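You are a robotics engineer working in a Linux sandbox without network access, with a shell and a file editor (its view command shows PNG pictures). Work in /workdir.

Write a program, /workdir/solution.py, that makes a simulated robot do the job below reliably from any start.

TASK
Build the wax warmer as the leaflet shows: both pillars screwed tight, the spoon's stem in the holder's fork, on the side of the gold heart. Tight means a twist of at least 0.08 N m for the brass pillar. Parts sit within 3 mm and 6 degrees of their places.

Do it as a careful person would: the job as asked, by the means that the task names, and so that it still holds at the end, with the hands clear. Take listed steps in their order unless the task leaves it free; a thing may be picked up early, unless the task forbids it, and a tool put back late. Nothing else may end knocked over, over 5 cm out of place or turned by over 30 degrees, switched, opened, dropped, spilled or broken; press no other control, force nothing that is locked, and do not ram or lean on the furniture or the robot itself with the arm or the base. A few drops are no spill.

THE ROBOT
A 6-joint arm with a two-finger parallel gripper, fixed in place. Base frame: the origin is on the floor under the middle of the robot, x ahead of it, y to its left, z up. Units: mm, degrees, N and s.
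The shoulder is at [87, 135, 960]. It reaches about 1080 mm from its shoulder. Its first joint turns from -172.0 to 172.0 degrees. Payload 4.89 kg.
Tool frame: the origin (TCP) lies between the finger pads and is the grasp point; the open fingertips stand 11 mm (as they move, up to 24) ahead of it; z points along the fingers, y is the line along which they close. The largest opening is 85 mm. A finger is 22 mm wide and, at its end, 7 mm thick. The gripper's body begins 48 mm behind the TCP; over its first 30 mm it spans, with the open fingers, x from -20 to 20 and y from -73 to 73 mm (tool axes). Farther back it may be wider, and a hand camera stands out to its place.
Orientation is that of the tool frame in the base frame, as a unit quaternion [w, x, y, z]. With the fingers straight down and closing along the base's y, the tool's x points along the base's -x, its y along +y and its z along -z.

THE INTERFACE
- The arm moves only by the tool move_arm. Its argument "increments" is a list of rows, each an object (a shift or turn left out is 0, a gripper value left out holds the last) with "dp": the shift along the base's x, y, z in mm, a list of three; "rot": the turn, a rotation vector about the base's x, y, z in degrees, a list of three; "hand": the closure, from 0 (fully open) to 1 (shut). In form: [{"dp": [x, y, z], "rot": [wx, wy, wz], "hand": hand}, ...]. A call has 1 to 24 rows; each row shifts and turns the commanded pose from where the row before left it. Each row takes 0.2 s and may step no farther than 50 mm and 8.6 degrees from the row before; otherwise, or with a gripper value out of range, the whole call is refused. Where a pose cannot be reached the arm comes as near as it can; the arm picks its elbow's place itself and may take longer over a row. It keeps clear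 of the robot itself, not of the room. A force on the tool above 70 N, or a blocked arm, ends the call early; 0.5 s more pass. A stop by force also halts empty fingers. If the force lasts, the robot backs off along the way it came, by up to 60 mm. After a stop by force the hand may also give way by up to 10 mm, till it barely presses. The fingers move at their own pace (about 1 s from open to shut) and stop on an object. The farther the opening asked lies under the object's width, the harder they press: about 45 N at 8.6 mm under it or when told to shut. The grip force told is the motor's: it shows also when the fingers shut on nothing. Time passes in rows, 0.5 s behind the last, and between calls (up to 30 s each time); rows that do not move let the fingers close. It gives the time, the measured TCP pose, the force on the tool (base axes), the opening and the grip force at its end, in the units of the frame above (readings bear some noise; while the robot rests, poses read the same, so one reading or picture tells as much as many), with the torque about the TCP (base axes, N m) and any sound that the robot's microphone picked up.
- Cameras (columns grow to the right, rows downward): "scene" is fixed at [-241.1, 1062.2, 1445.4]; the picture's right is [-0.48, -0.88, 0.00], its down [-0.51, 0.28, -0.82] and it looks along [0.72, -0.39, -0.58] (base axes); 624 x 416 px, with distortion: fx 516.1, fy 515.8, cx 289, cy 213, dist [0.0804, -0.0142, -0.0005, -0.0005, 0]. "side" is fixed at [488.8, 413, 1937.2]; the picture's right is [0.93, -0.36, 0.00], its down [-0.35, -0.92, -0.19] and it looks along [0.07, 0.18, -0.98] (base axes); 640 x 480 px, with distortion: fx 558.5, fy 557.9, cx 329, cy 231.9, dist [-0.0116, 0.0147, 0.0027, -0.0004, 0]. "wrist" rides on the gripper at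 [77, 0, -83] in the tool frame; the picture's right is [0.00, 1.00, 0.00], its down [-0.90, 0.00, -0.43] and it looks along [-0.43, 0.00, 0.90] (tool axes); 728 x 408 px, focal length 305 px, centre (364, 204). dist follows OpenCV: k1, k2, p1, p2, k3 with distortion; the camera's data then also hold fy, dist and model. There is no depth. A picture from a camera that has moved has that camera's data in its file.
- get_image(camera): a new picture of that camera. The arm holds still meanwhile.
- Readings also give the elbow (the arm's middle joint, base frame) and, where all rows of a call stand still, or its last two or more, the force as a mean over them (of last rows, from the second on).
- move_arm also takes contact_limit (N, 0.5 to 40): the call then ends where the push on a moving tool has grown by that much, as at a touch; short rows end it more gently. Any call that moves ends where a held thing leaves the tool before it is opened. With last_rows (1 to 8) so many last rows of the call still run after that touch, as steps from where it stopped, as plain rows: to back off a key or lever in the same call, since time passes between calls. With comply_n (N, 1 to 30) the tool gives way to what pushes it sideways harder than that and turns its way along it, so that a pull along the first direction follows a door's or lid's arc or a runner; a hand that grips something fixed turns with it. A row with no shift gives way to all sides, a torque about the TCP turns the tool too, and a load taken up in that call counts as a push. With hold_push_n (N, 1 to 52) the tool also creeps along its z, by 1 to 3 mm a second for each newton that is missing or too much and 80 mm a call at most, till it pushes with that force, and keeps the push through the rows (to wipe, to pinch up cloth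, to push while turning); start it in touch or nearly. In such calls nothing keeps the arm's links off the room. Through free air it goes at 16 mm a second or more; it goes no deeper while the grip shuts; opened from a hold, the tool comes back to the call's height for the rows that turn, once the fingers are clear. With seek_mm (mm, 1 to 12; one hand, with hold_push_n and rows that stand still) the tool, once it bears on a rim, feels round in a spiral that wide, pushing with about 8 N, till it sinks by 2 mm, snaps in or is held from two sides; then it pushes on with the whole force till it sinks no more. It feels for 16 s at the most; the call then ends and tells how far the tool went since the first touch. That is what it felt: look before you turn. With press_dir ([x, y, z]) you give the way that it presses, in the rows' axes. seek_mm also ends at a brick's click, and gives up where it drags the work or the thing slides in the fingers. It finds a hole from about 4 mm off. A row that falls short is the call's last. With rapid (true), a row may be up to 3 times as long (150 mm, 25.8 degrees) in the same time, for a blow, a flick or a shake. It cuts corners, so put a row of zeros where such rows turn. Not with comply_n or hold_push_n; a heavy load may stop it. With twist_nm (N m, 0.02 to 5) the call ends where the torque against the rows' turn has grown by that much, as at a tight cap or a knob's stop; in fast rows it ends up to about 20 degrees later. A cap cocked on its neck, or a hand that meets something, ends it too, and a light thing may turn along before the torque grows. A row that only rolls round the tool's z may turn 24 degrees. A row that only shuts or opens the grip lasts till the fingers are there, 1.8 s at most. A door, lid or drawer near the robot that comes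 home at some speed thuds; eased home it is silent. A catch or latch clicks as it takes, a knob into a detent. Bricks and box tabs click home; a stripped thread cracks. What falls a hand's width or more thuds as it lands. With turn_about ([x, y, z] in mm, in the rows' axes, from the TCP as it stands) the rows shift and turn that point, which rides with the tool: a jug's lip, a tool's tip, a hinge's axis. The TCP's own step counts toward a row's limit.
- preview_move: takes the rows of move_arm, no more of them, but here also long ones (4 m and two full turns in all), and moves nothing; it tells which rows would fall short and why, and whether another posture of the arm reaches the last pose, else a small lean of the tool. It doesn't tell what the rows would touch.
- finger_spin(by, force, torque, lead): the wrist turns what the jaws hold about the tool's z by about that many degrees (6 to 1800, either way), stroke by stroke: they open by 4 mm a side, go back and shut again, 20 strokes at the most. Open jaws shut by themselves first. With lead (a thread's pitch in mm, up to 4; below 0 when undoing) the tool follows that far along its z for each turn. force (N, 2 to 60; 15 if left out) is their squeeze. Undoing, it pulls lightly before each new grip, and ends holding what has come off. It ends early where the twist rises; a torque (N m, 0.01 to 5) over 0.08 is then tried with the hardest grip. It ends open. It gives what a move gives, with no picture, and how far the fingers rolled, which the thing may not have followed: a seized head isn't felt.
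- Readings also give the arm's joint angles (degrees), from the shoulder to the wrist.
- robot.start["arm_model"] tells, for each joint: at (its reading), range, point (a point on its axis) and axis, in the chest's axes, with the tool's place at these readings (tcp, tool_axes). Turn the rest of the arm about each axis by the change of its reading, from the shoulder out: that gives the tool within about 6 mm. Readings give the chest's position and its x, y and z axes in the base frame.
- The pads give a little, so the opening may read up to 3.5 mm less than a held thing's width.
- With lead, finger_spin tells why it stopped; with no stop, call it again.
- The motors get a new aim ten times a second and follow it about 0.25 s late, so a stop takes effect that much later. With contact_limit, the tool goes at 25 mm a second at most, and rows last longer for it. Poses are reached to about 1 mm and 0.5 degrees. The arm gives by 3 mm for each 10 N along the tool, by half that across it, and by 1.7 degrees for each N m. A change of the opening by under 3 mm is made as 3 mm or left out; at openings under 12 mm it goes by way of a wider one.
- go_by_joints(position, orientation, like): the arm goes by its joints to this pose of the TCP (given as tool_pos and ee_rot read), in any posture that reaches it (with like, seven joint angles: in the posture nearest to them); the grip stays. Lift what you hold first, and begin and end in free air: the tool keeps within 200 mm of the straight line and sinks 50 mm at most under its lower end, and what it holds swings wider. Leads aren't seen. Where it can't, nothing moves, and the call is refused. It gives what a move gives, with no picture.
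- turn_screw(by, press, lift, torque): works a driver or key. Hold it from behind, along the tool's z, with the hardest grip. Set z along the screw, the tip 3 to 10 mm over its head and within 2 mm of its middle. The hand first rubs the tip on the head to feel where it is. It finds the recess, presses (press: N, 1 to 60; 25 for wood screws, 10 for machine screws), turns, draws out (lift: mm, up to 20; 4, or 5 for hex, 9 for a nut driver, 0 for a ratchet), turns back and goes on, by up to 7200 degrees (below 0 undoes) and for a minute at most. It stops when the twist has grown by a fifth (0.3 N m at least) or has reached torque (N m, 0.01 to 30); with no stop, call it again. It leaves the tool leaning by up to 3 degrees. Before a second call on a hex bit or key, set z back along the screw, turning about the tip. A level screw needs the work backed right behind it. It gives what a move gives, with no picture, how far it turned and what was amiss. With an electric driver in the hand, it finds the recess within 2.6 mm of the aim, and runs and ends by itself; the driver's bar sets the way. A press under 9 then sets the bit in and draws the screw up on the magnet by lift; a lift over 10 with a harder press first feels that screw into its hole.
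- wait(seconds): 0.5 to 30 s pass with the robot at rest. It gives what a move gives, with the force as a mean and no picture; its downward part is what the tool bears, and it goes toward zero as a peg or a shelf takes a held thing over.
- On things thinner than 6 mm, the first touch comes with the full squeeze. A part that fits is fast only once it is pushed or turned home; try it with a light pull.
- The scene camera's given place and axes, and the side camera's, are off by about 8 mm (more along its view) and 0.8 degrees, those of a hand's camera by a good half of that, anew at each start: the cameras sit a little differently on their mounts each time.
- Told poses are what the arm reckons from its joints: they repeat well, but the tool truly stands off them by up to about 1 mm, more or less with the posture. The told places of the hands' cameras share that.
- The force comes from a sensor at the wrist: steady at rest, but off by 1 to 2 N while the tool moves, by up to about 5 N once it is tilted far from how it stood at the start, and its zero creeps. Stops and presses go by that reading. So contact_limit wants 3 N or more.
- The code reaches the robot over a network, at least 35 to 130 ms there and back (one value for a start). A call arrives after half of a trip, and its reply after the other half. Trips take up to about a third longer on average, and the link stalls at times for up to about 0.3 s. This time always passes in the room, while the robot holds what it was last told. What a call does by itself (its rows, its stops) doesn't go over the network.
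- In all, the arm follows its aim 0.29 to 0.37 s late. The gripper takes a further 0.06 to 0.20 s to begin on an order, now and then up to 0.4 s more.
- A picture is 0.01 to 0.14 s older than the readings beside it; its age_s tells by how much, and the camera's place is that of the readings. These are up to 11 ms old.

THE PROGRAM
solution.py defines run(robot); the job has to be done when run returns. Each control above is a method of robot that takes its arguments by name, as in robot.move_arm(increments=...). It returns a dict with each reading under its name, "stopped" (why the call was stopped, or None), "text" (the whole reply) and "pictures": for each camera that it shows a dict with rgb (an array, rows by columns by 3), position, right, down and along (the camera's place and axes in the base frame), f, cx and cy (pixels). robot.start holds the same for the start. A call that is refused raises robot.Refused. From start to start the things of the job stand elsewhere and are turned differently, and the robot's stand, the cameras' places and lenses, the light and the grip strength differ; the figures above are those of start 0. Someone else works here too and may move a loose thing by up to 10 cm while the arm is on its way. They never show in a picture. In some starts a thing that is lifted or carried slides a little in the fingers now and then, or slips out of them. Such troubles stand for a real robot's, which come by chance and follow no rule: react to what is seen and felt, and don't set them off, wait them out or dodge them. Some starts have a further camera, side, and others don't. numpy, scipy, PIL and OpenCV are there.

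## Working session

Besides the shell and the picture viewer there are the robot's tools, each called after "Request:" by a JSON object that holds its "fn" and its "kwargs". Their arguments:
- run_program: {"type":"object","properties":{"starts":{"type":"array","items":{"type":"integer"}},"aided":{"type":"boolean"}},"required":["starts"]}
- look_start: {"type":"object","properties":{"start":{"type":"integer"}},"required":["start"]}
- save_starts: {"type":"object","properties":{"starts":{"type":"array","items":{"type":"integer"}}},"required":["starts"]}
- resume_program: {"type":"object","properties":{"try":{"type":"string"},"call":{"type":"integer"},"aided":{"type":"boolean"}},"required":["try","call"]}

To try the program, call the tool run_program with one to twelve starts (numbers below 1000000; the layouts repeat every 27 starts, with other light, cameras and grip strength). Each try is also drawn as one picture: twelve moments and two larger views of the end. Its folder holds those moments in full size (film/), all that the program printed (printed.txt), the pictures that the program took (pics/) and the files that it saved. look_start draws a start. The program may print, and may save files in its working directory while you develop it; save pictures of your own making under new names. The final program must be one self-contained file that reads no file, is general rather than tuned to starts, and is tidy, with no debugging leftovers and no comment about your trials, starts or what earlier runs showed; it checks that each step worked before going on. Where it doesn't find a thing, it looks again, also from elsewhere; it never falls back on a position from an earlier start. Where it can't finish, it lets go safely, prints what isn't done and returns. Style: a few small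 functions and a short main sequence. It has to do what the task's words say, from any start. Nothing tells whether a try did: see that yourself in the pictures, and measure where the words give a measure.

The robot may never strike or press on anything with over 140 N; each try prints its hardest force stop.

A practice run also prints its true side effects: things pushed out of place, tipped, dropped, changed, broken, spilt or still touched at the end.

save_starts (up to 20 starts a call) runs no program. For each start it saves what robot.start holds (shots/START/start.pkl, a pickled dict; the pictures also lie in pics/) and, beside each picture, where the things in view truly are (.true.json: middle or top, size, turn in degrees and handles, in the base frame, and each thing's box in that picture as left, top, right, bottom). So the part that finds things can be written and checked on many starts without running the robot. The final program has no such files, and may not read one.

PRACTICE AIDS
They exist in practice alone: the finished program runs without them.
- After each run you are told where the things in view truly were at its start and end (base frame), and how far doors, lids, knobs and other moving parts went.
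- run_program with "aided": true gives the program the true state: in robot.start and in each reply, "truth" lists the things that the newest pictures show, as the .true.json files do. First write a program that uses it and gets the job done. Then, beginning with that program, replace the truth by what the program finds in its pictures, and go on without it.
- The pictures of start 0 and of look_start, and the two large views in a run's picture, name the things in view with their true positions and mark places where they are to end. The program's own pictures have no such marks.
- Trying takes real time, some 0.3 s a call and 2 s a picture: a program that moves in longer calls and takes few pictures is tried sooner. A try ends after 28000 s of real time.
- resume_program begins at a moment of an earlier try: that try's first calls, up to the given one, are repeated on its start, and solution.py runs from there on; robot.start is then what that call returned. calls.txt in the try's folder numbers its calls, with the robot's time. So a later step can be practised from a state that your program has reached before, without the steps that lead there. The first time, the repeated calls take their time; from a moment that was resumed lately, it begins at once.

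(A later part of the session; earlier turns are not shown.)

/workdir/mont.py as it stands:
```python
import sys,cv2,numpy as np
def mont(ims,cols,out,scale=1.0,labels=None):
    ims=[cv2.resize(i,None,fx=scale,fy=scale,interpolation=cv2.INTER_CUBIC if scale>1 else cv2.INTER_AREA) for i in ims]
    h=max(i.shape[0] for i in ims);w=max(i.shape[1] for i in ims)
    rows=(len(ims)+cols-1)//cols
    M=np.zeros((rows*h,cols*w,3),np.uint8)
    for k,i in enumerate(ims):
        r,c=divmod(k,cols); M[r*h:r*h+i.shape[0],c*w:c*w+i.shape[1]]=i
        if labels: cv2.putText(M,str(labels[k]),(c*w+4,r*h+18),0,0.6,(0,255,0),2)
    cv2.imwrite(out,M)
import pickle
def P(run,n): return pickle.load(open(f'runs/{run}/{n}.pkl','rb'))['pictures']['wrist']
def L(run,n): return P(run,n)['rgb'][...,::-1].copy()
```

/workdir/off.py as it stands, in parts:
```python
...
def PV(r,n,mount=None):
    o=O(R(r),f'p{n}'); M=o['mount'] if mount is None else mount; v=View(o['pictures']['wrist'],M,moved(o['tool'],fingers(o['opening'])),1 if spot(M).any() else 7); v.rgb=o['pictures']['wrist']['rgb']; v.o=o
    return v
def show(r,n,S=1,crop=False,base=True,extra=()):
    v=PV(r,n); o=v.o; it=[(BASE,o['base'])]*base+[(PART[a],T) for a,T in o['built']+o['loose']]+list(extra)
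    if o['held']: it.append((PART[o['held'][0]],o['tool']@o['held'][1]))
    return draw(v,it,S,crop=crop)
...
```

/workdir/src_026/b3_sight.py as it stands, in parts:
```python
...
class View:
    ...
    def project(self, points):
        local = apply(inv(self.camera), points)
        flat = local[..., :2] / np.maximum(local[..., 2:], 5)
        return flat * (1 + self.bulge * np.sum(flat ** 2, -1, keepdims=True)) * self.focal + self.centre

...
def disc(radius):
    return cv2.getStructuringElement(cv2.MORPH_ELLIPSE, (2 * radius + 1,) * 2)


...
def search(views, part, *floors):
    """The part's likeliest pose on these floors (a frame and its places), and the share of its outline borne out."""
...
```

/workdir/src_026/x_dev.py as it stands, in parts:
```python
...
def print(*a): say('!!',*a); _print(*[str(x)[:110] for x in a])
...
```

View /workdir/runs/027_start29/film.png

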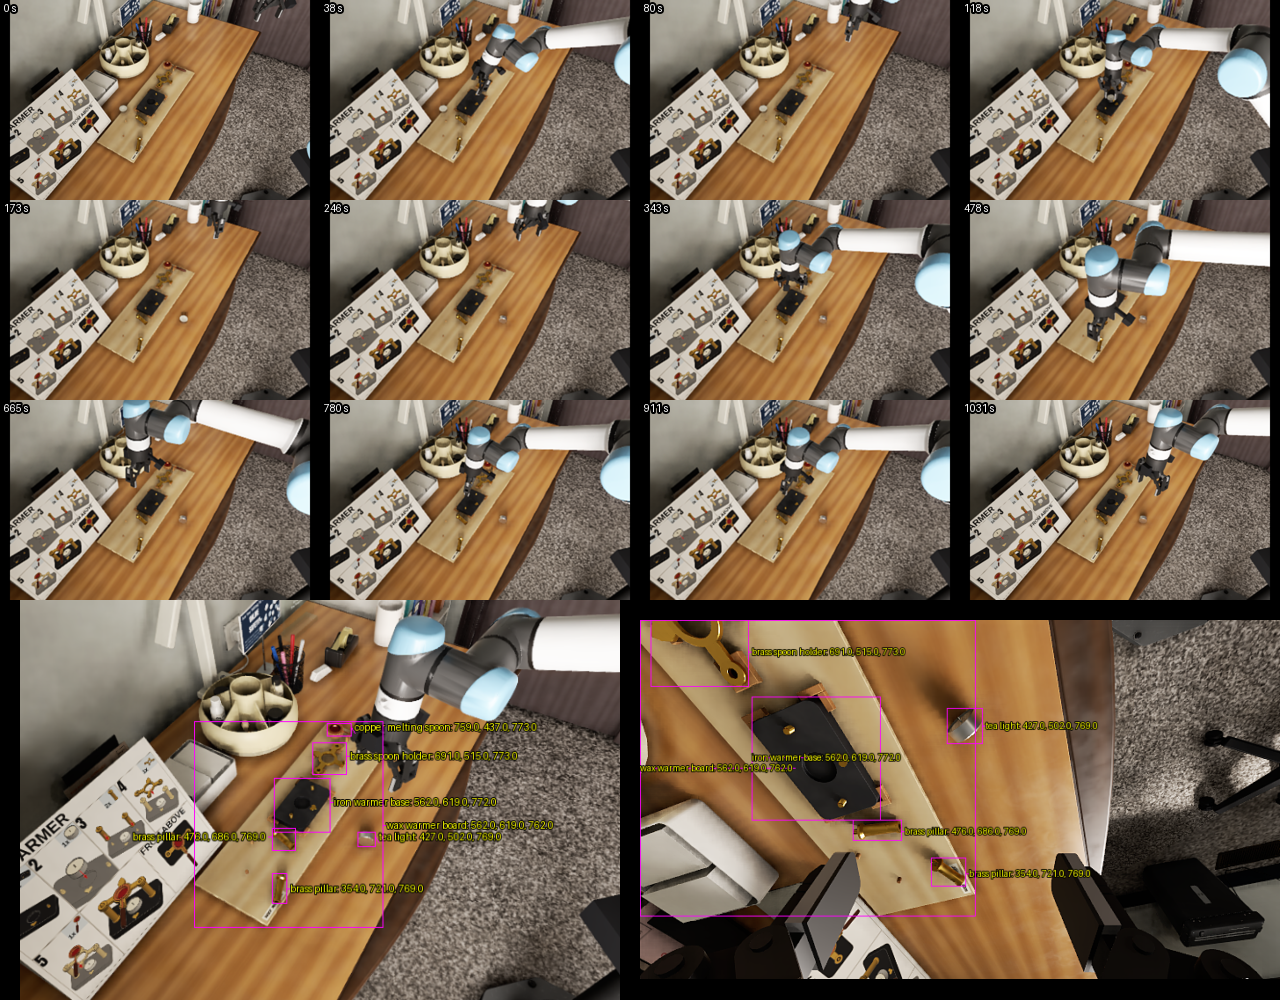

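```bash
cd /workdir; cat off.py; sed -n '1,200p' runs/027_start29/log.txt | sed -n '12,32p' | cut -c1-260
```

```text
"""offline harness"""
import glob,pickle,sys,time,os
os.environ['OMP_NUM_THREADS']='1';os.environ['OPENBLAS_NUM_THREADS']='1'
for f in sorted(glob.glob('/workdir/src/[a-e]*.py')): exec(compile(open(f).read(),f,'exec'))
from mont import mont
cv2.setNumThreads(1)
np.set_printoptions(precision=2,suppress=True,linewidth=190)
RUNS={int(r.split('start')[1]):r for r in sorted(glob.glob('runs/01[123]_start*'),key=lambda r:int(r.split('start')[1]))}
NOM=frame([77,0,-84],[-0.431,0,0.902],Y)
def O(r,n): return pickle.load(open(f'{r}/{n}.pkl','rb'))
def V(r,n,mount=pose()):
    o=O(r,n); v=View(o['pictures']['wrist'],mount); v.rgb=o['pictures']['wrist']['rgb']; v.o=o
    v.cover(moved(o['tool'],fingers(o['opening'])),4 if mount[0,3] else 22); return v
def truth(r,name):
    s={}
    for n in('survey0','survey1','survey2'):
        for t in O(r,n)['truth']:
            if t['name'].endswith(name): s[tuple(np.round(t['centre']))]=t
    return list(s.values())
def draw(v,items,S=3,pad=12,crop=True):
    im=v.rgb[...,::-1].copy(); im[v.clear<.5]=im[v.clear<.5]//2+np.uint8([70,0,0]); A=[]
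    im=cv2.resize(im,None,fx=S,fy=S,interpolation=cv2.INTER_CUBIC)
    for part,T in items:
        for c,p in part.looks:
            W,P,_=v.outline(moved(T,p)); P=P[v.shows(W)]; A.append(P)
            for u in P:
                x,y=np.round((u+.5)*S-.5).astype(int); im[y:y+1+(S>2),x:x+1+(S>2)]=(255,255,0)
    A=np.concatenate(A)
    if not crop or not len(A): return im
    lo=np.maximum((A.min(0)-pad)*S,0).astype(int); hi=((A.max(0)+pad)*S).astype(int)
    return im[lo[1]:hi[1],lo[0]:hi[0]]
def pmap(f,keys):
    import multiprocessing as mp
    with mp.get_context('fork').Pool(2) as p: return p.map(f,list(keys),1)
def say(*a): print(*a)

PART={p.name:p for p in(SPOON,HOLDER,LIGHT,PILLAR,BASE)}
def R(n): return f'/workdir/runs/{n}' if 'start' in n else sorted(glob.glob(f'/workdir/runs/{n}*'))[0]
def PV(r,n,mount=None):
    o=O(R(r),f'p{n}'); M=o['mount'] if mount is None else mount; v=View(o['pictures']['wrist'],M,moved(o['tool'],fingers(o['opening'])),1 if spot(M).any() else 7); v.rgb=o['pictures']['wrist']['rgb']; v.o=o
    return v
def show(r,n,S=1,crop=False,base=True,extra=()):
    v=PV(r,n); o=v.o; it=[(BASE,o['base'])]*base+[(PART[a],T) for a,T in o['built']+o['loose']]+list(extra)
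    if o['held']: it.append((PART[o['held'][0]],o['tool']@o['held'][1]))
    return draw(v,it,S,crop=crop)
import re
def inspections(pat='02[0-2]_start*'):
    out=[]
    for d in sorted(glob.glob('/workdir/runs/'+pat)):
        if not os.path.exists(d+'/log.txt'): continue
        for l in open(d+'/log.txt'):
            m=re.search(r'/p(\d+)\]   inspect (\D+) ([\d.]+) e\[(.*?)\] tilt (\d+)/(\d+) d\[(.*?)\] r\[(.*?)\]',l)
            if m and float(m[3])>PART[m[2]].enough: out.append((os.path.basename(d),int(m[1]),m[2],float(m[3]),int(m[6]),np.array(m[7].split(),float),np.array(m[8].split(),float)))
    return out
def inspected(k):
    r,n,name,s,tilt,d,rv=k; views=[PV(r,i) for i in(n-2,n-1,n)]
    return views,PART[name],fit(views,PART[name],views[0].o['base']@pose(d,rv),reaches=(3,2,2))[0]
[80/p20]   plan [26.92  -inf] tilt 12.68 15.00 open 49 grasp [-5.03  1.35 30.95] tool x [ 0.93 -0.25  0.26]
[84/p21]   last look 0.60 d[0.1 0.3 0. ] r[-0.  0.  0.]
[87/p21]   gripped d[-0.1 -0.3 -1. ] r[-0.2 -0.1 -0.3] force: [0.2, -0.2, 2.3] | opening: 37.8 | finger_force: 8.4
[95/p22]   in hand 0.85 d[-1.1  4.2  3.1] r[24.7 14.2  4.7] prior e[0.4 0.2 2.8] tilt 0/2 fit e[-0.8 -0.5  4.9] tilt 29/2
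[95/p22]   base now 0.76 d[ 0.4 -0.3 -0.1] r[-0. -0.  0.] e[1.  0.  0.6] tilt 0/0
[95/p22] !! The tea light: it has slid too far in the fingers.
[100/p22]   laid down 0 -18 d[-0.3  0.2  3.6] r[0.1 0.1 0. ] force: [1.2, 2.2, 2.6] | opening: 37.8 | finger_force: 9.4 | stopped in row 21: CONTACT
[103/p22] tea light 1
[115/p25]   inspect tea light 0.37 e[  2.   -0.5 -27.6] tilt 6/2 d[  2.5   0.8 -16.2] r[   8.    -3.5 -178.8]
[135/p30]   base in survey 0.76
[135/p30]   survey spoon 0.88 e[1.  0.6 0.5] tilt 1/0
[135/p30]   survey holder 0.68 e[ 4.4  2.4 -3.6] tilt 1/0
[135/p30]   survey tea light 1.00 e[ 2.1 -0.2 -0.4] tilt 2/0
[135/p30]   survey pillar 0.82 e[1.9 1.  0.2] tilt 87/86
[135/p30]   survey pillar 0.95 e[1.9 0.8 0.7] tilt 86/86
[147/p33]   inspect tea light 0.97 e[ 0.5 -0.5  1. ] tilt 1/0 d[  -4.4 -177.6  -24.6] r[  0.3   1.4 179.4]
[147/p33]   mark 3.7236571
[147/p33]   plan [29.42  -inf] tilt 0.89 0.00 open 49 grasp [ 0.    0.   29.63] tool x [ 0.87  0.5  -0.  ]
[153/p34]   last look 0.91 d[-0.1  0.3 -0. ] r[-0.  0. -0.]
[156/p34]   gripped d[-0.2 -0.   1.1] r[-0.  -0.3 -0.1] force: [0.0, -0.4, 0.4] | opening: 37.1 | finger_force: 5.7
[158/p34]    halt force: [0.5, -0.1, -0.5] | opening: 33.9 | finger_force: 0.1 | stopped in row 5: the held thing left the tool; the commanded pose is now the measured one
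```

View /workdir/runs/027_start37/film.png

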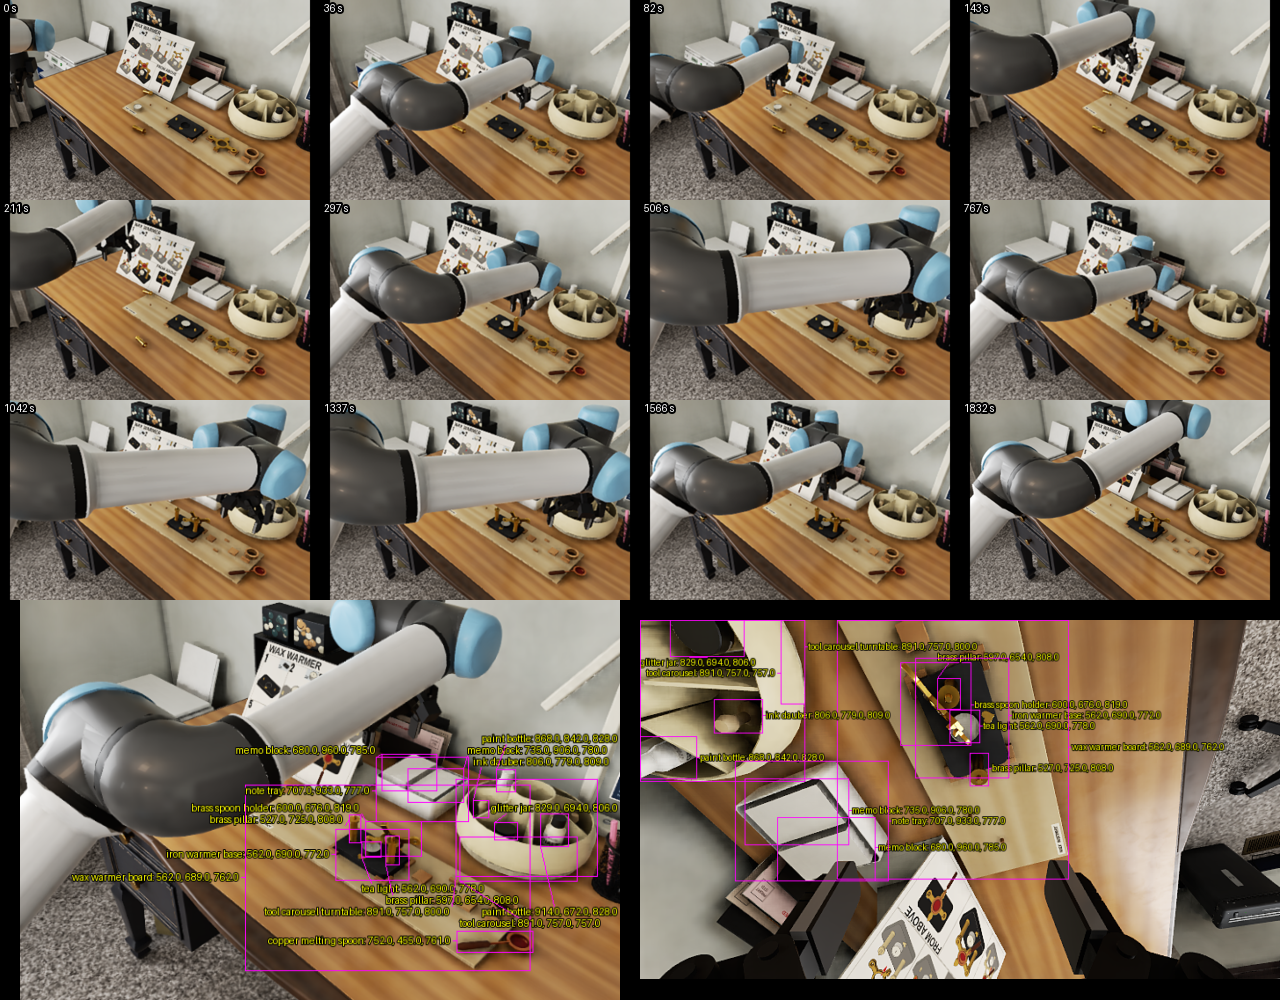

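```bash
cd /workdir; python3 sm.py 027 37 'inspect|plan|in hand|lowered|pressed|sought|laid|!!|halt|SOUND|gripped|holder \d' | sed -n '1,60p' | cut -c1-170; echo; python3 sm.py 027 31 'inspect|plan|in hand|lowered|pressed|sought|laid|!!|halt|SOUND|survey|spoon \d' | sed -n '/spoon 0$/,$p' | cut -c1-150 | grep -v 'base in survey' | head -70
```

```text
[68/p17]   survey holder 0.73 e[ 0.6  2.2 -1. ] tilt 1/0
[80/p20]   inspect tea light 0.86 e[ 1.2 -0.   0.2] tilt 4/0 d[-239.2  -51.8  -16.8] r[ -3.   -5.3 179.4]
[80/p20]   plan [29.4 -inf] tilt 3.92 0.00 open 49 grasp [ 0.    0.   29.63] 
[87/p21]   gripped d[ 0.7 -1.   1. ] r[-0.3 -0.3  0.1]  opening: 38.0 | 
[95/p22]   in hand 0.98 d[-0.8  0.2  1.1] r[2.8 2.  0. ] prior e[-0.1  0.3 -1. ] tilt 0/4 fit e[-0.6  0.5  0. ] tilt 3/4
[99/p22]   lowered d[-0.8 -0.   0.9] r[-0.2  0.1  0.3]  opening: 38.0 |  CONTACT
[100/p22]   pressed d[-0.8  0.2  0.9] r[-0.  -0.1  0.3]  opening: 38.0 | 
[115/p25]   inspect tea light 1.00 e[ 0.7 -0.3  1. ] tilt 0/0 d[-0.   0.3 -4.9] r[ 0.2 -0.1  0.7]
[135/p30]   survey holder 0.72 e[ 0.8  2.2 -0.9] tilt 1/0
[147/p33]   inspect pillar 0.83 e[ 0.4 -0.3  2. ] tilt 86/86 d[-159.  -149.4  -16.3] r[-9.8 85.4  2.6]
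[147/p33]   plan [22.58  -inf] tilt 26.07 60.00 open 26 grasp [-16.57   4.13  36.86] 
[154/p34]   gripped d[0.6 0.5 0.2] r[ 0.  -0.5 -0.2]  opening: 15.7 | 
[158/p34]    halt  opening: 0.0 |  the held thing left the tool
[158/p34] !! The pillar: the held thing left the tool
[174/p37]   inspect pillar 0.16 e[218.   54.9  46.6] tilt 7/86 d[49.6  6.  -1.6] r[ 7.   2.4 -1.6]
[194/p42]   survey holder 0.67 e[ 3.1  3.1 -4. ] tilt 2/0
[206/p45]   inspect pillar 0.81 e[0.2 0.1 1.9] tilt 86/86 d[ -96.3 -184.6  -16.2] r[14.3 85.  -1.9]
[206/p45]   plan [22.56  -inf] tilt 26.29 60.00 open 26 grasp [-16.95   2.08  36.86] 
[213/p46]   gripped d[ 0.3  0.5 -0.2] r[0.  0.1 0.1]  opening: 15.7 | 
[219/p47]   in hand 0.85 d[0.2 0.2 0.3] r[ 0.3  1.6 -0. ] prior e[-2.1  0.2  0.3] tilt 0/1 fit e[-1.   0.5  0.5] tilt 2/1
[223/p47]   lowered d[-0.2 -0.3  3.9] r[-0.1 -0.4  0.2]  opening: 15.7 |  CONTACT
[224/p47]   pressed d[-0.5 -0.4  3.8] r[ 0.2 -0.8  0.1]  opening: 15.7 | 
[225/p47]   sought d[-1.5  0.5 -0.8] r[-0.2  0.2 -0.7]  opening: 15.7 |  the tool went since the first touch: [-1.0, 0.9, -4.7] | it sank and bears again, or is held from
[240/p50]   inspect pillar 0.85 e[0.8 0.2 0.6] tilt 0/0 d[50.1  0.2  5.3] r[  0.2  -0.6 172.8]
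[261/p53]   inspect pillar 0.72 e[0.6 0.2 0.6] tilt 0/0 d[49.9 -0.2  0.1] r[  0.4   0.  178.5]
[281/p58]   survey holder 0.72 e[ 1.1  2.4 -1.3] tilt 0/0
[293/p61]   inspect pillar 0.90 e[ 0.1 -0.7  0.9] tilt 77/75 d[-332.    75.1  -15.6] r[ -2.7  76.7 -11.4]
[293/p61]   plan [15.7 -inf] tilt 29.23 50.00 open 33.80 grasp [-16.04   0.    66.46] 
[300/p62]   gripped d[ 0.1 -0.3 -0. ] r[-0.   0.1 -0.1]  opening: 22.9 | 
[302/p62]    halt  opening: 0.0 |  the held thing left the tool
[302/p62] !! The pillar: the held thing left the tool
[318/p65]   inspect pillar 0.11 e[-66.1  78.1   0.8] tilt 6/0 d[-49.7   6.    0.5] r[-3.4 -4.3  7. ]
[338/p70]   survey holder 0.67 e[ 3.5  1.9 -0.7] tilt 4/0
[350/p73]   inspect pillar 0.87 e[-0.2 -0.5  1.7] tilt 85/85 d[-313.    80.5   -9. ] r[31.  79.8 19.2]
[350/p73]   plan [14.05 21.31] tilt 19.51 17.70 open 33.80 grasp [-18.27   0.    59.65] 
[357/p74]   gripped d[ 0.1  0.6 -0.8] r[ 0.1 -0.  -0. ]  opening: 22.9 | 
[361/p74]    halt  opening: 0.0 |  the held thing left the tool
[361/p74] !! The pillar: the held thing left the tool
[377/p77]   inspect pillar 0.12 e[-68.7  72.6  -1.8] tilt 10/0 d[-46.1   6.1  -1.8] r[ 7.  -7.3  1.8]
[397/p82]   survey holder 0.71 e[ 0.8  1.8 -1.5] tilt 0/0
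[409/p85]   inspect pillar 0.90 e[-0.3  0.2  1.4] tilt 86/86 d[-207.2    3.4   -7.7] r[ 67.3  55.3 -24.2]
[409/p85]   plan [22.56  -inf] tilt 26.32 60.00 open 26 grasp [-17.07   0.    36.86] 
[416/p86]   gripped d[ 0.  -0.4 -0.5] r[-0.1  0.1  0.4]  opening: 15.7 | 
[422/p87]   in hand 0.79 d[ 0.8 -0.1  0.6] r[0. 1. 0.] prior e[-1.6 -0.1  0.6] tilt 0/1 fit e[-0.2  0.1  1.2] tilt 1/1
[426/p87]   lowered d[0.2 0.3 0.1] r[ 0.   0.  -0.2]  opening: 15.7 |  CONTACT
[427/p87]   pressed d[ 0.1  0.3 -0. ] r[ 0.3 -0.2 -0.3]  opening: 15.7 | 
[444/p90]   inspect pillar 0.75 e[0.  0.3 0.6] tilt 0/0 d[-50.1   0.2   5.2] r[  0.2  -0.4 175.6]
[465/p93]   inspect pillar 0.75 e[-0.1  0.1  0.8] tilt 0/0 d[-50.2  -0.3   0.4] r[  -0.5   -0.4 -172.8]
[465/p93] holder 0
[485/p98]   survey holder 0.72 e[ 0.8  2.3 -1.4] tilt 1/0
[497/p101]   inspect holder 0.68 e[2.4 1.6 0.6] tilt 1/0 d[165.6  19.9  -8.4] r[-1.2  0.1  0.1]
[497/p101]   plan [25.5 -inf] tilt 1.17 0.00 open 59 grasp [-0.    0.   22.67] 
[504/p102]   gripped d[-0.4 -0.1 -0.1] r[ 0.2 -0.  -0.2]  opening: 47.3 | 
[508/p102]    halt  opening: 10.7 |  the held thing left the tool
[508/p102] !! The holder: the held thing left the tool
[512/p102] holder 1
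[526/p105]   inspect holder 0.27 e[-37.6  13.8  13.3] tilt 2/74 d[-0.  -0.  50.4] r[-2.   0.1 -0. ]
[546/p110]   survey holder 0.64 e[ -6.    9.1 -19.9] tilt 70/74
[558/p113]   inspect holder 0.38 e[ -8.6  10.4 -18.1] tilt 69/74 d[24.9 13.  22.8] r[-62.9  53.4 106.5]
[558/p113] !! The holder: it is nowhere to be seen.

[356/p70] spoon 0
[376/p75]   survey spoon 0.89 e[ 0.6 -0.4  1.6] tilt 1/0
[388/p78]   inspect spoon 0.88 e[ 0.6 -0.3  1.8] tilt 1/0 d[267.8  54.5   2.3] r[-0.2 -1.1 -0.4]
[388/p78]   plan [29.46  -inf] tilt 1.15 0.00 open 23 grasp [ -0.   -80.    17.25] 
[401/p80]   in hand 0.68 d[ 0.7 -0.5  0.3] r[ 0.7  1.2 -0. ] prior e[0.8 0.3 2.2] tilt 0/1 fit e[ 0.9 -0.3  2. ] tilt 1/1
[405/p80]   lowered d[ 0.3 -0.3  0.2] r[ 0.4 -0.5  0.1]  opening: 12.5 |  CONTACT
[406/p80]   pressed d[-0.4 -0.9 -5.3] r[ 1.5 -1.7  0.3]  opening: 12.5 | 
[409/p80] spoon 1
[421/p83]   inspect spoon 0.17 e[  1.9   2.8 -16.1] tilt 16/1 d[-0.5  2.1 58.2] r[-15.9  -0.8  -0.7]
[441/p88]   survey spoon 0.61 e[118.6 352.9  20.5] tilt 15/150
[453/p91]   inspect spoon 0.25 e[126.1 348.2  17.8] tilt 60/150 d[-165.3  237.7    7.8] r[-85.3 -14.7 148.7]
[453/p91] !! The spoon: it is nowhere to be seen.
[457/p91] spoon 2
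[469/p94]   inspect spoon 0.20 e[ -1.7   1.9 -25.8] tilt 4/1 d[-0.5 -0.3 57.8] r[-3.8  1.3 -3. ]
[489/p99]   survey spoon 0.55 e[ 9.8 -3.  -4.2] tilt 24/150
[501/p102]   inspect spoon 0.63 e[ 3.4  2.  -4.4] tilt 29/150 d[-47.4 -53.5  -3.6] r[ 22.4 -22.5  89.6]
[501/p102]   plan [-inf 8.43] tilt 40.51 12.64 open 17 grasp [ -4.56 -68.    21.47] 
[514/p103]   laid down 0 0 d[ 0.4  0.8 -4. ] r[-0.3  0.3  0.1]  opening: 11.9 |  CONTACT
[517/p103] spoon 3
[529/p106]   inspect spoon 0.71 e[-2.1  1.2 -4.6] tilt 58/175 d[   2.7 -129.2  -23.5] r[-3.2 57.5 -4.2]
[529/p106] !! The spoon: there is no room for the hand.
[533/p106] spoon 4
[545/p109]   inspect spoon 0.17 e[ -3.3   5.4 -30.3] tilt 1/1 d[-0.3  0.4 57. ] r[ 1.   0.2 -8.1]
[565/p114]   survey spoon 0.67 e[ 1.3 -1.  -4.7] tilt 15/175
[577/p117]   inspect spoon 0.69 e[ 1.9 -3.5 -5.1] tilt 47/175 d[   2.4 -129.5  -23.4] r[ -5.2 -46.6   0.1]
[577/p117] !! The spoon: there is no room for the hand.
[581/p117] spoon 5
[593/p120]   inspect spoon 0.19 e[  5.7  -4.1 -28.5] tilt 2/1 d[-0.3  0.1 57.7] r[-0.7  1.4  8.9]
[613/p125]   survey spoon 0.66 e[ 0.8 -2.8 -4.9] tilt 18/175
[625/p128]   inspect spoon 0.71 e[ 2.7 -3.9 -3.9] tilt 69/175 d[   2.5 -129.3  -23.2] r[ -5.1 -68.8   0.8]
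[625/p128] !! The spoon: there is no room for the hand.
[629/p128] spoon 6
[641/p131]   inspect spoon 0.17 e[  1.8  -0.9 -29.6] tilt 1/1 d[-0.3  0.1 57.1] r[0.1 1.  2.4]
[661/p136]   survey spoon 0.69 e[-1.9  1.1 -5.2] tilt 47/175
[673/p139]   inspect spoon 0.71 e[-2.1  1.2 -4.5] tilt 59/175 d[   2.7 -129.3  -23.4] r[-3.1 58.9 -4.2]
[673/p139] !! The spoon: there is no room for the hand.
[677/p139] spoon 7
[689/p142]   inspect spoon 0.19 e[  7.1  -5.1 -23.4] tilt 7/1 d[-0.3  0.3 58.1] r[-6.7  0.9 11. ]
[709/p147]   survey spoon 0.63 e[ 1.7 -0.5 -4.5] tilt 16/175
[721/p150]   inspect spoon 0.66 e[ 2.  -3.3 -5.4] tilt 45/175 d[   2.6 -129.3  -23.9] r[ -5.5 -44.4  -0. ]
[721/p150]   plan [69.06  -inf] tilt 48.23 48.23 open 23 grasp [   9.16 -106.5    20.57] 
[734/p151]   laid down -45 -72 d[-0.6  0.3  0.4] r[ 0.1  0.3 -0.1]  opening: 11.6 |  CONTACT
[737/p151] spoon 8
[757/p156]   survey spoon 0.89 e[ 0.5 -0.6  1.3] tilt 7/4
[769/p159]   inspect spoon 0.93 e[ 0.7 -0.9  1.6] tilt 5/4 d[   3.6 -132.1  -10.5] r[  3.9  -2.7 -26.3]
[769/p159]   plan [30.23  -inf] tilt 4.67 0.00 open 23 grasp [ -0.   -68.    17.25] 
[782/p161]   in hand 0.73 d[ 0.6 -0.7  0.5] r[ 0.7  0.6 -0.1] prior e[0.7 0.4 1.3] tilt 0/2 fit e[ 0.6 -0.4  1.2] tilt 1/2
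[786/p161]   lowered d[-0.1 -0.4 -0.3] r[ 0.2 -0.3  0.1]  opening: 12.5 |  CONTACT
[787/p161]   pressed d[-0.1 -0.1 -3.7] r[ 0.4 -0.5  0.1]  opening: 12.5 | 
[790/p161] spoon 9
[802/p164]   inspect spoon 0.87 e[ 0.5 -0.2  1.5] tilt 1/0 d[ 0.1  1.1 61.9] r[-0.3 -0.7 -0.1]
[802/p164] !! The wax warmer is built.
```

```bash
cd /workdir; cat mont.py; cat > t27.py <<'EOF'
from off import *
ims=[show('027_start29',22,1),show('027_start29',34,1),show('027_start29',44,1,base=False),show('027_start29',45,1,base=False)]
cv2.imwrite('v/a.png',np.vstack([np.hstack(ims[:2]),np.hstack(ims[2:])]))
EOF
python3 t27.py
```

```text
import sys,cv2,numpy as np
def mont(ims,cols,out,scale=1.0,labels=None):
    ims=[cv2.resize(i,None,fx=scale,fy=scale,interpolation=cv2.INTER_CUBIC if scale>1 else cv2.INTER_AREA) for i in ims]
    h=max(i.shape[0] for i in ims);w=max(i.shape[1] for i in ims)
    rows=(len(ims)+cols-1)//cols
    M=np.zeros((rows*h,cols*w,3),np.uint8)
    for k,i in enumerate(ims):
        r,c=divmod(k,cols); M[r*h:r*h+i.shape[0],c*w:c*w+i.shape[1]]=i
        if labels: cv2.putText(M,str(labels[k]),(c*w+4,r*h+18),0,0.6,(0,255,0),2)
    cv2.imwrite(out,M)
import pickle
def P(run,n): return pickle.load(open(f'runs/{run}/{n}.pkl','rb'))['pictures']['wrist']
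def L(run,n): return P(run,n)['rgb'][...,::-1].copy()
```

View /workdir/v/a.png

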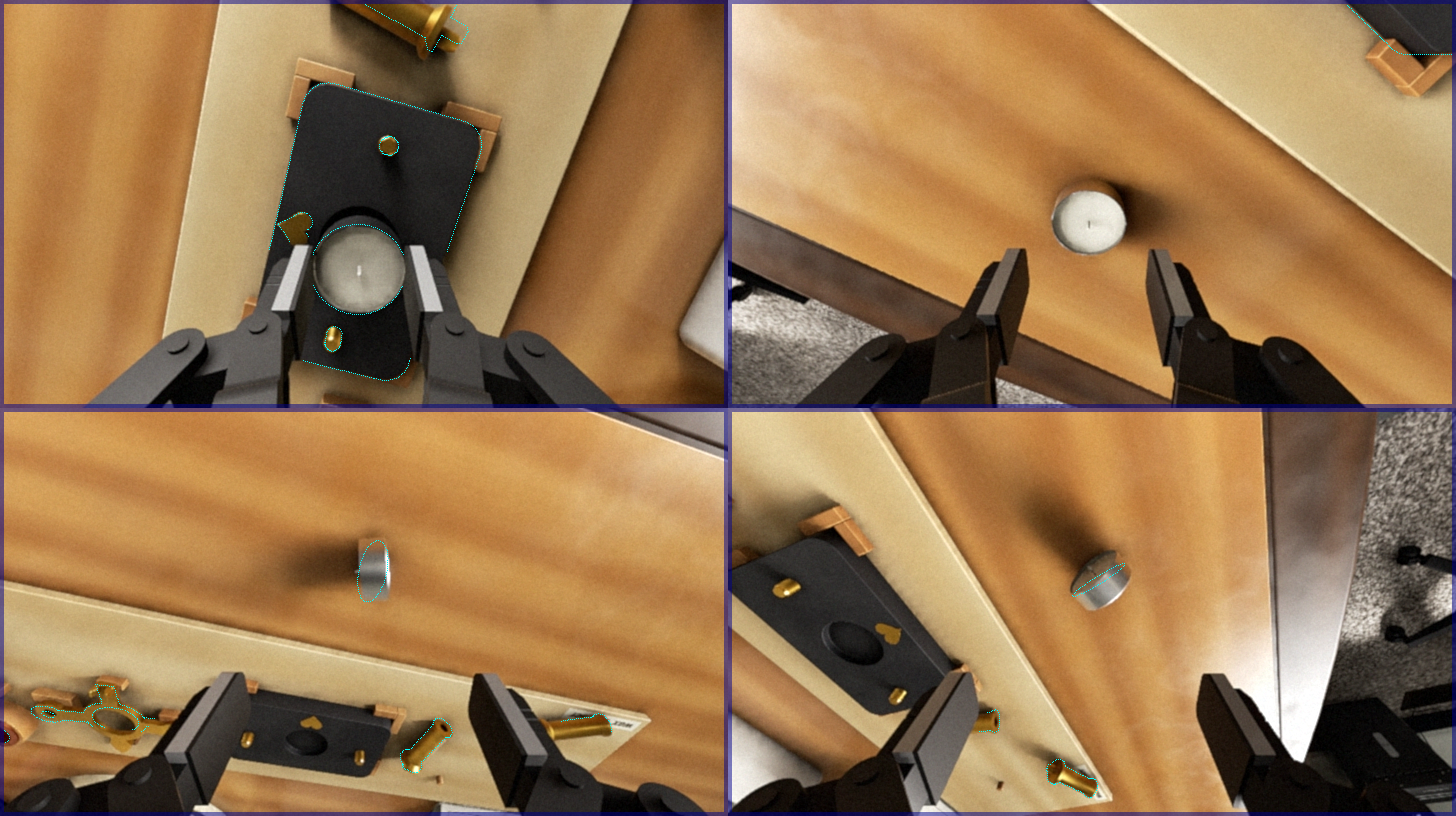

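```bash
cd /workdir; cat > t28.py <<'EOF'
import glob,re,collections
rows=collections.defaultdict(list); drops=collections.Counter(); picks=collections.Counter()
for d in sorted(glob.glob('runs/02[017]_start*')):
    part=None; cur=None
    for l in open(d+'/log.txt'):
        m=re.search(r'\] (tea light|pillar|holder|spoon) \d+$',l)
        if m: part=m[1]
        m=re.search(r'(lowered|pressed|sought) d\[(.*?)\]',l)
        if m:
            z=float(m[2].split()[2])
            if m[1]=='lowered': cur=[z]; rows[part].append(cur)
            else: cur.append(z)
        if 'gripped' in l: picks[part]+=1
        if '!!' in l and 'left the tool' in l: drops[part]+=1
        if '!!' in l and ('slid' in l or 'not show' in l): drops[part+' slid']+=1
for p,r in rows.items(): print(p,' '.join('/'.join('%.1f'%z for z in c) for c in sorted(r)))
print(picks,drops)
EOF
python3 t28.py; cat > t27.py <<'EOF'
from off import *
ims=[]
for n in (103,104,105,111,112,113):
    v=PV('027_start37',n); c=v.project(np.array([600,676,819.])[None])[0].astype(int); im=v.rgb[...,::-1]
    x=np.clip(c[0]-130,0,728-260); y=np.clip(c[1]-110,0,408-220); ims.append(im[y:y+220,x:x+260])
mont(ims,3,'v/a.png',2)
print([t for t in v.o['truth'] if 'holder' in t['name']])
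EOF
python3 t27.py
```

```text
tea light -1.1/-1.2 -0.7/-2.9 -0.7/-2.1 -0.4/-0.8 0.2/-0.0 0.2/0.1 0.3/0.1 0.4 0.4/-0.9 0.5/-0.0 0.5/0.0 0.8/0.4 0.8/0.6 0.9/0.9 1.0 1.0/-0.4 1.1/-2.8 1.2/-0.3 1.2/0.9 1.3/0.5 1.3/0.6 1.4/1.4 2.0/-0.7 2.4/1.2 6.7/3.7/-2.3
pillar -2.3/-2.4 -1.9/-2.0 -1.3/-1.4 -1.3/-1.4 -1.2 -1.2/-1.3 -1.0 -1.0/-1.1 -1.0/-1.0 -0.9/-1.0 -0.9/-1.0 -0.9/-1.0 -0.9/-1.0 -0.9/-1.0 -0.6/-0.7 -0.6/-0.6 -0.5/-0.6 -0.5/-0.6 -0.5/-0.5 -0.4/-0.5 -0.3/-0.4 -0.2/-0.3 -0.1 -0.1/-0.2 -0.0/-0.1 0.1/-0.0 0.1/-0.0 0.3/0.3 3.0/-1.0 3.3/-0.9 3.4/3.4/-1.7 3.5/-0.2 3.6/-0.1 3.7/3.7/-1.3 3.9 3.9/3.8/-0.8 3.9/3.9/-0.9 4.0/3.9/-1.1 4.0/4.0/-0.5 4.1/-0.1 4.2/-0.0 4.3/4.2/-0.6 4.4/4.4/-0.4 4.5/4.4/-0.3 4.6/4.6/-0.2 4.8/4.7/0.1 5.2/5.2/0.3 5.3/5.2/0.3
holder -2.1/-2.1 -1.2/-1.2 -1.0/-1.2 -0.9/-1.0 -0.5 -0.4 -0.4/-0.5 -0.4/-0.5 -0.3/-0.6 -0.1/-0.3 -0.1/-0.0 0.2/0.1 0.3/0.1 0.4/0.3 0.6/0.4 0.8/0.6 1.3/0.7 1.4/1.0 1.4/1.4 5.5/-2.2 5.9/-0.3 6.3/-0.2 6.6/-0.6
spoon -4.3/-12.2 -4.3/-8.1 -4.1/-11.9 -3.5/-9.2 -3.3/-7.0 -3.1/-7.7 -2.8/-6.3 -2.7/-7.3 -1.1/-6.9 -1.1/-5.5 -1.0/-6.9 -0.6/-6.7 -0.4/-2.5 -0.3/-3.7 -0.2/-7.1 -0.2/-5.9 -0.2/-4.5 -0.2/-1.8 -0.1/-6.9 0.2 0.2 0.2/-5.3 0.2/-3.2 0.8/-5.1 0.9/-3.5 3.2/-3.5
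Counter({'pillar': 60, 'spoon': 35, 'holder': 30, 'tea light': 29}) Counter({'pillar': 6, 'holder': 6, 'spoon': 4, 'holder slid': 1, 'tea light slid': 1, 'tea light': 1})
[{'name': 'brass spoon holder', 'centre': [600.0, 676.0, 819.0], 'size': [123.0, 89.0, 12.0], 'yaw': -32.0, 'tilt': 74, 'foot_top_z': [755.0, 883.0], 'n': 113}]
```

View /workdir/v/a.png

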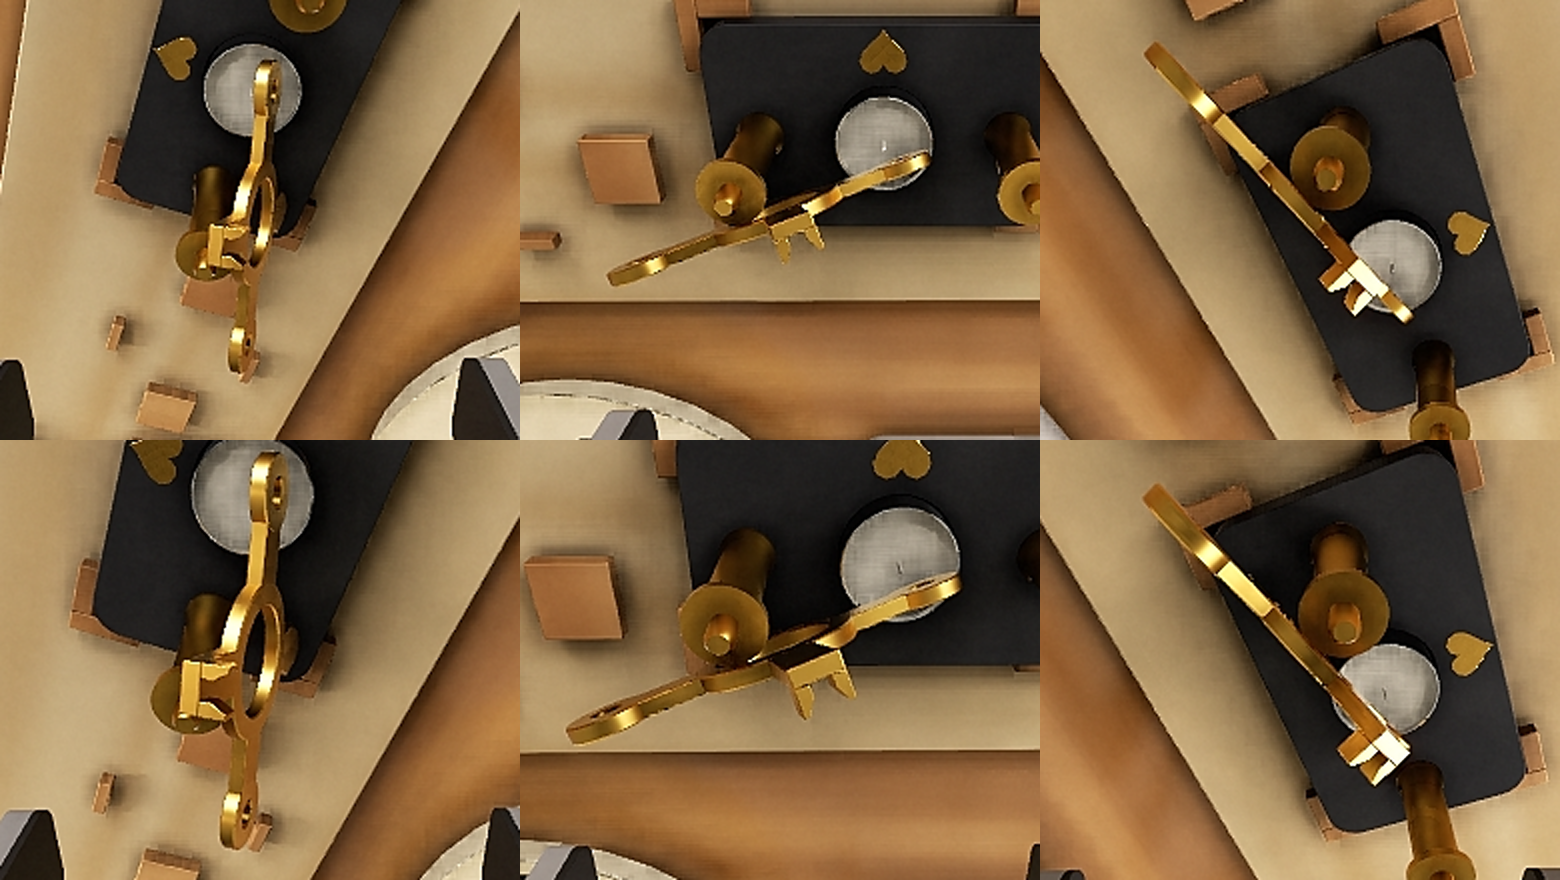

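```bash
cd /workdir
cat > t29.py <<'EOF'
from off import *
def plain(v,colour,r):
    s=v.shades[colour]; return s-cv2.morphologyEx(s,cv2.MORPH_OPEN,disc(r))
ims=[]
for r,n,c,rad,at in [('027_start37',111,'brass',20,(600,676,819)),('027_start37',112,'brass',20,(600,676,819)),('027_start37',113,'brass',20,(600,676,819)),('027_start37',108,'brass',20,(600,676,819)),
   ('027_start29',43,'pale',35,(427,502,769)),('027_start29',44,'pale',35,(427,502,769)),('027_start29',45,'pale',35,(427,502,769)),('027_start29',40,'pale',35,(427,502,769)),
   ('027_start31',100,'red',35,(490,545,775)),('027_start31',101,'red',35,(490,545,775)),('027_start31',102,'red',35,(490,545,775)),('027_start31',105,'red',35,(470,455,765))]:
    v=PV(r,n); cc=v.project(np.array(at,float)[None])[0].astype(int)
    x=np.clip(cc[0]-130,0,728-260); y=np.clip(cc[1]-110,0,408-220)
    g=np.uint8(np.clip(plain(v,c,rad)/0.4,0,1)*255)[y:y+220,x:x+260]
    ims.append(np.vstack([v.rgb[y:y+220,x:x+260,::-1],np.dstack([g]*3)]))
mont(ims,6,'v/a.png',1)
EOF
python3 t29.py
```

```text
(no output)
```

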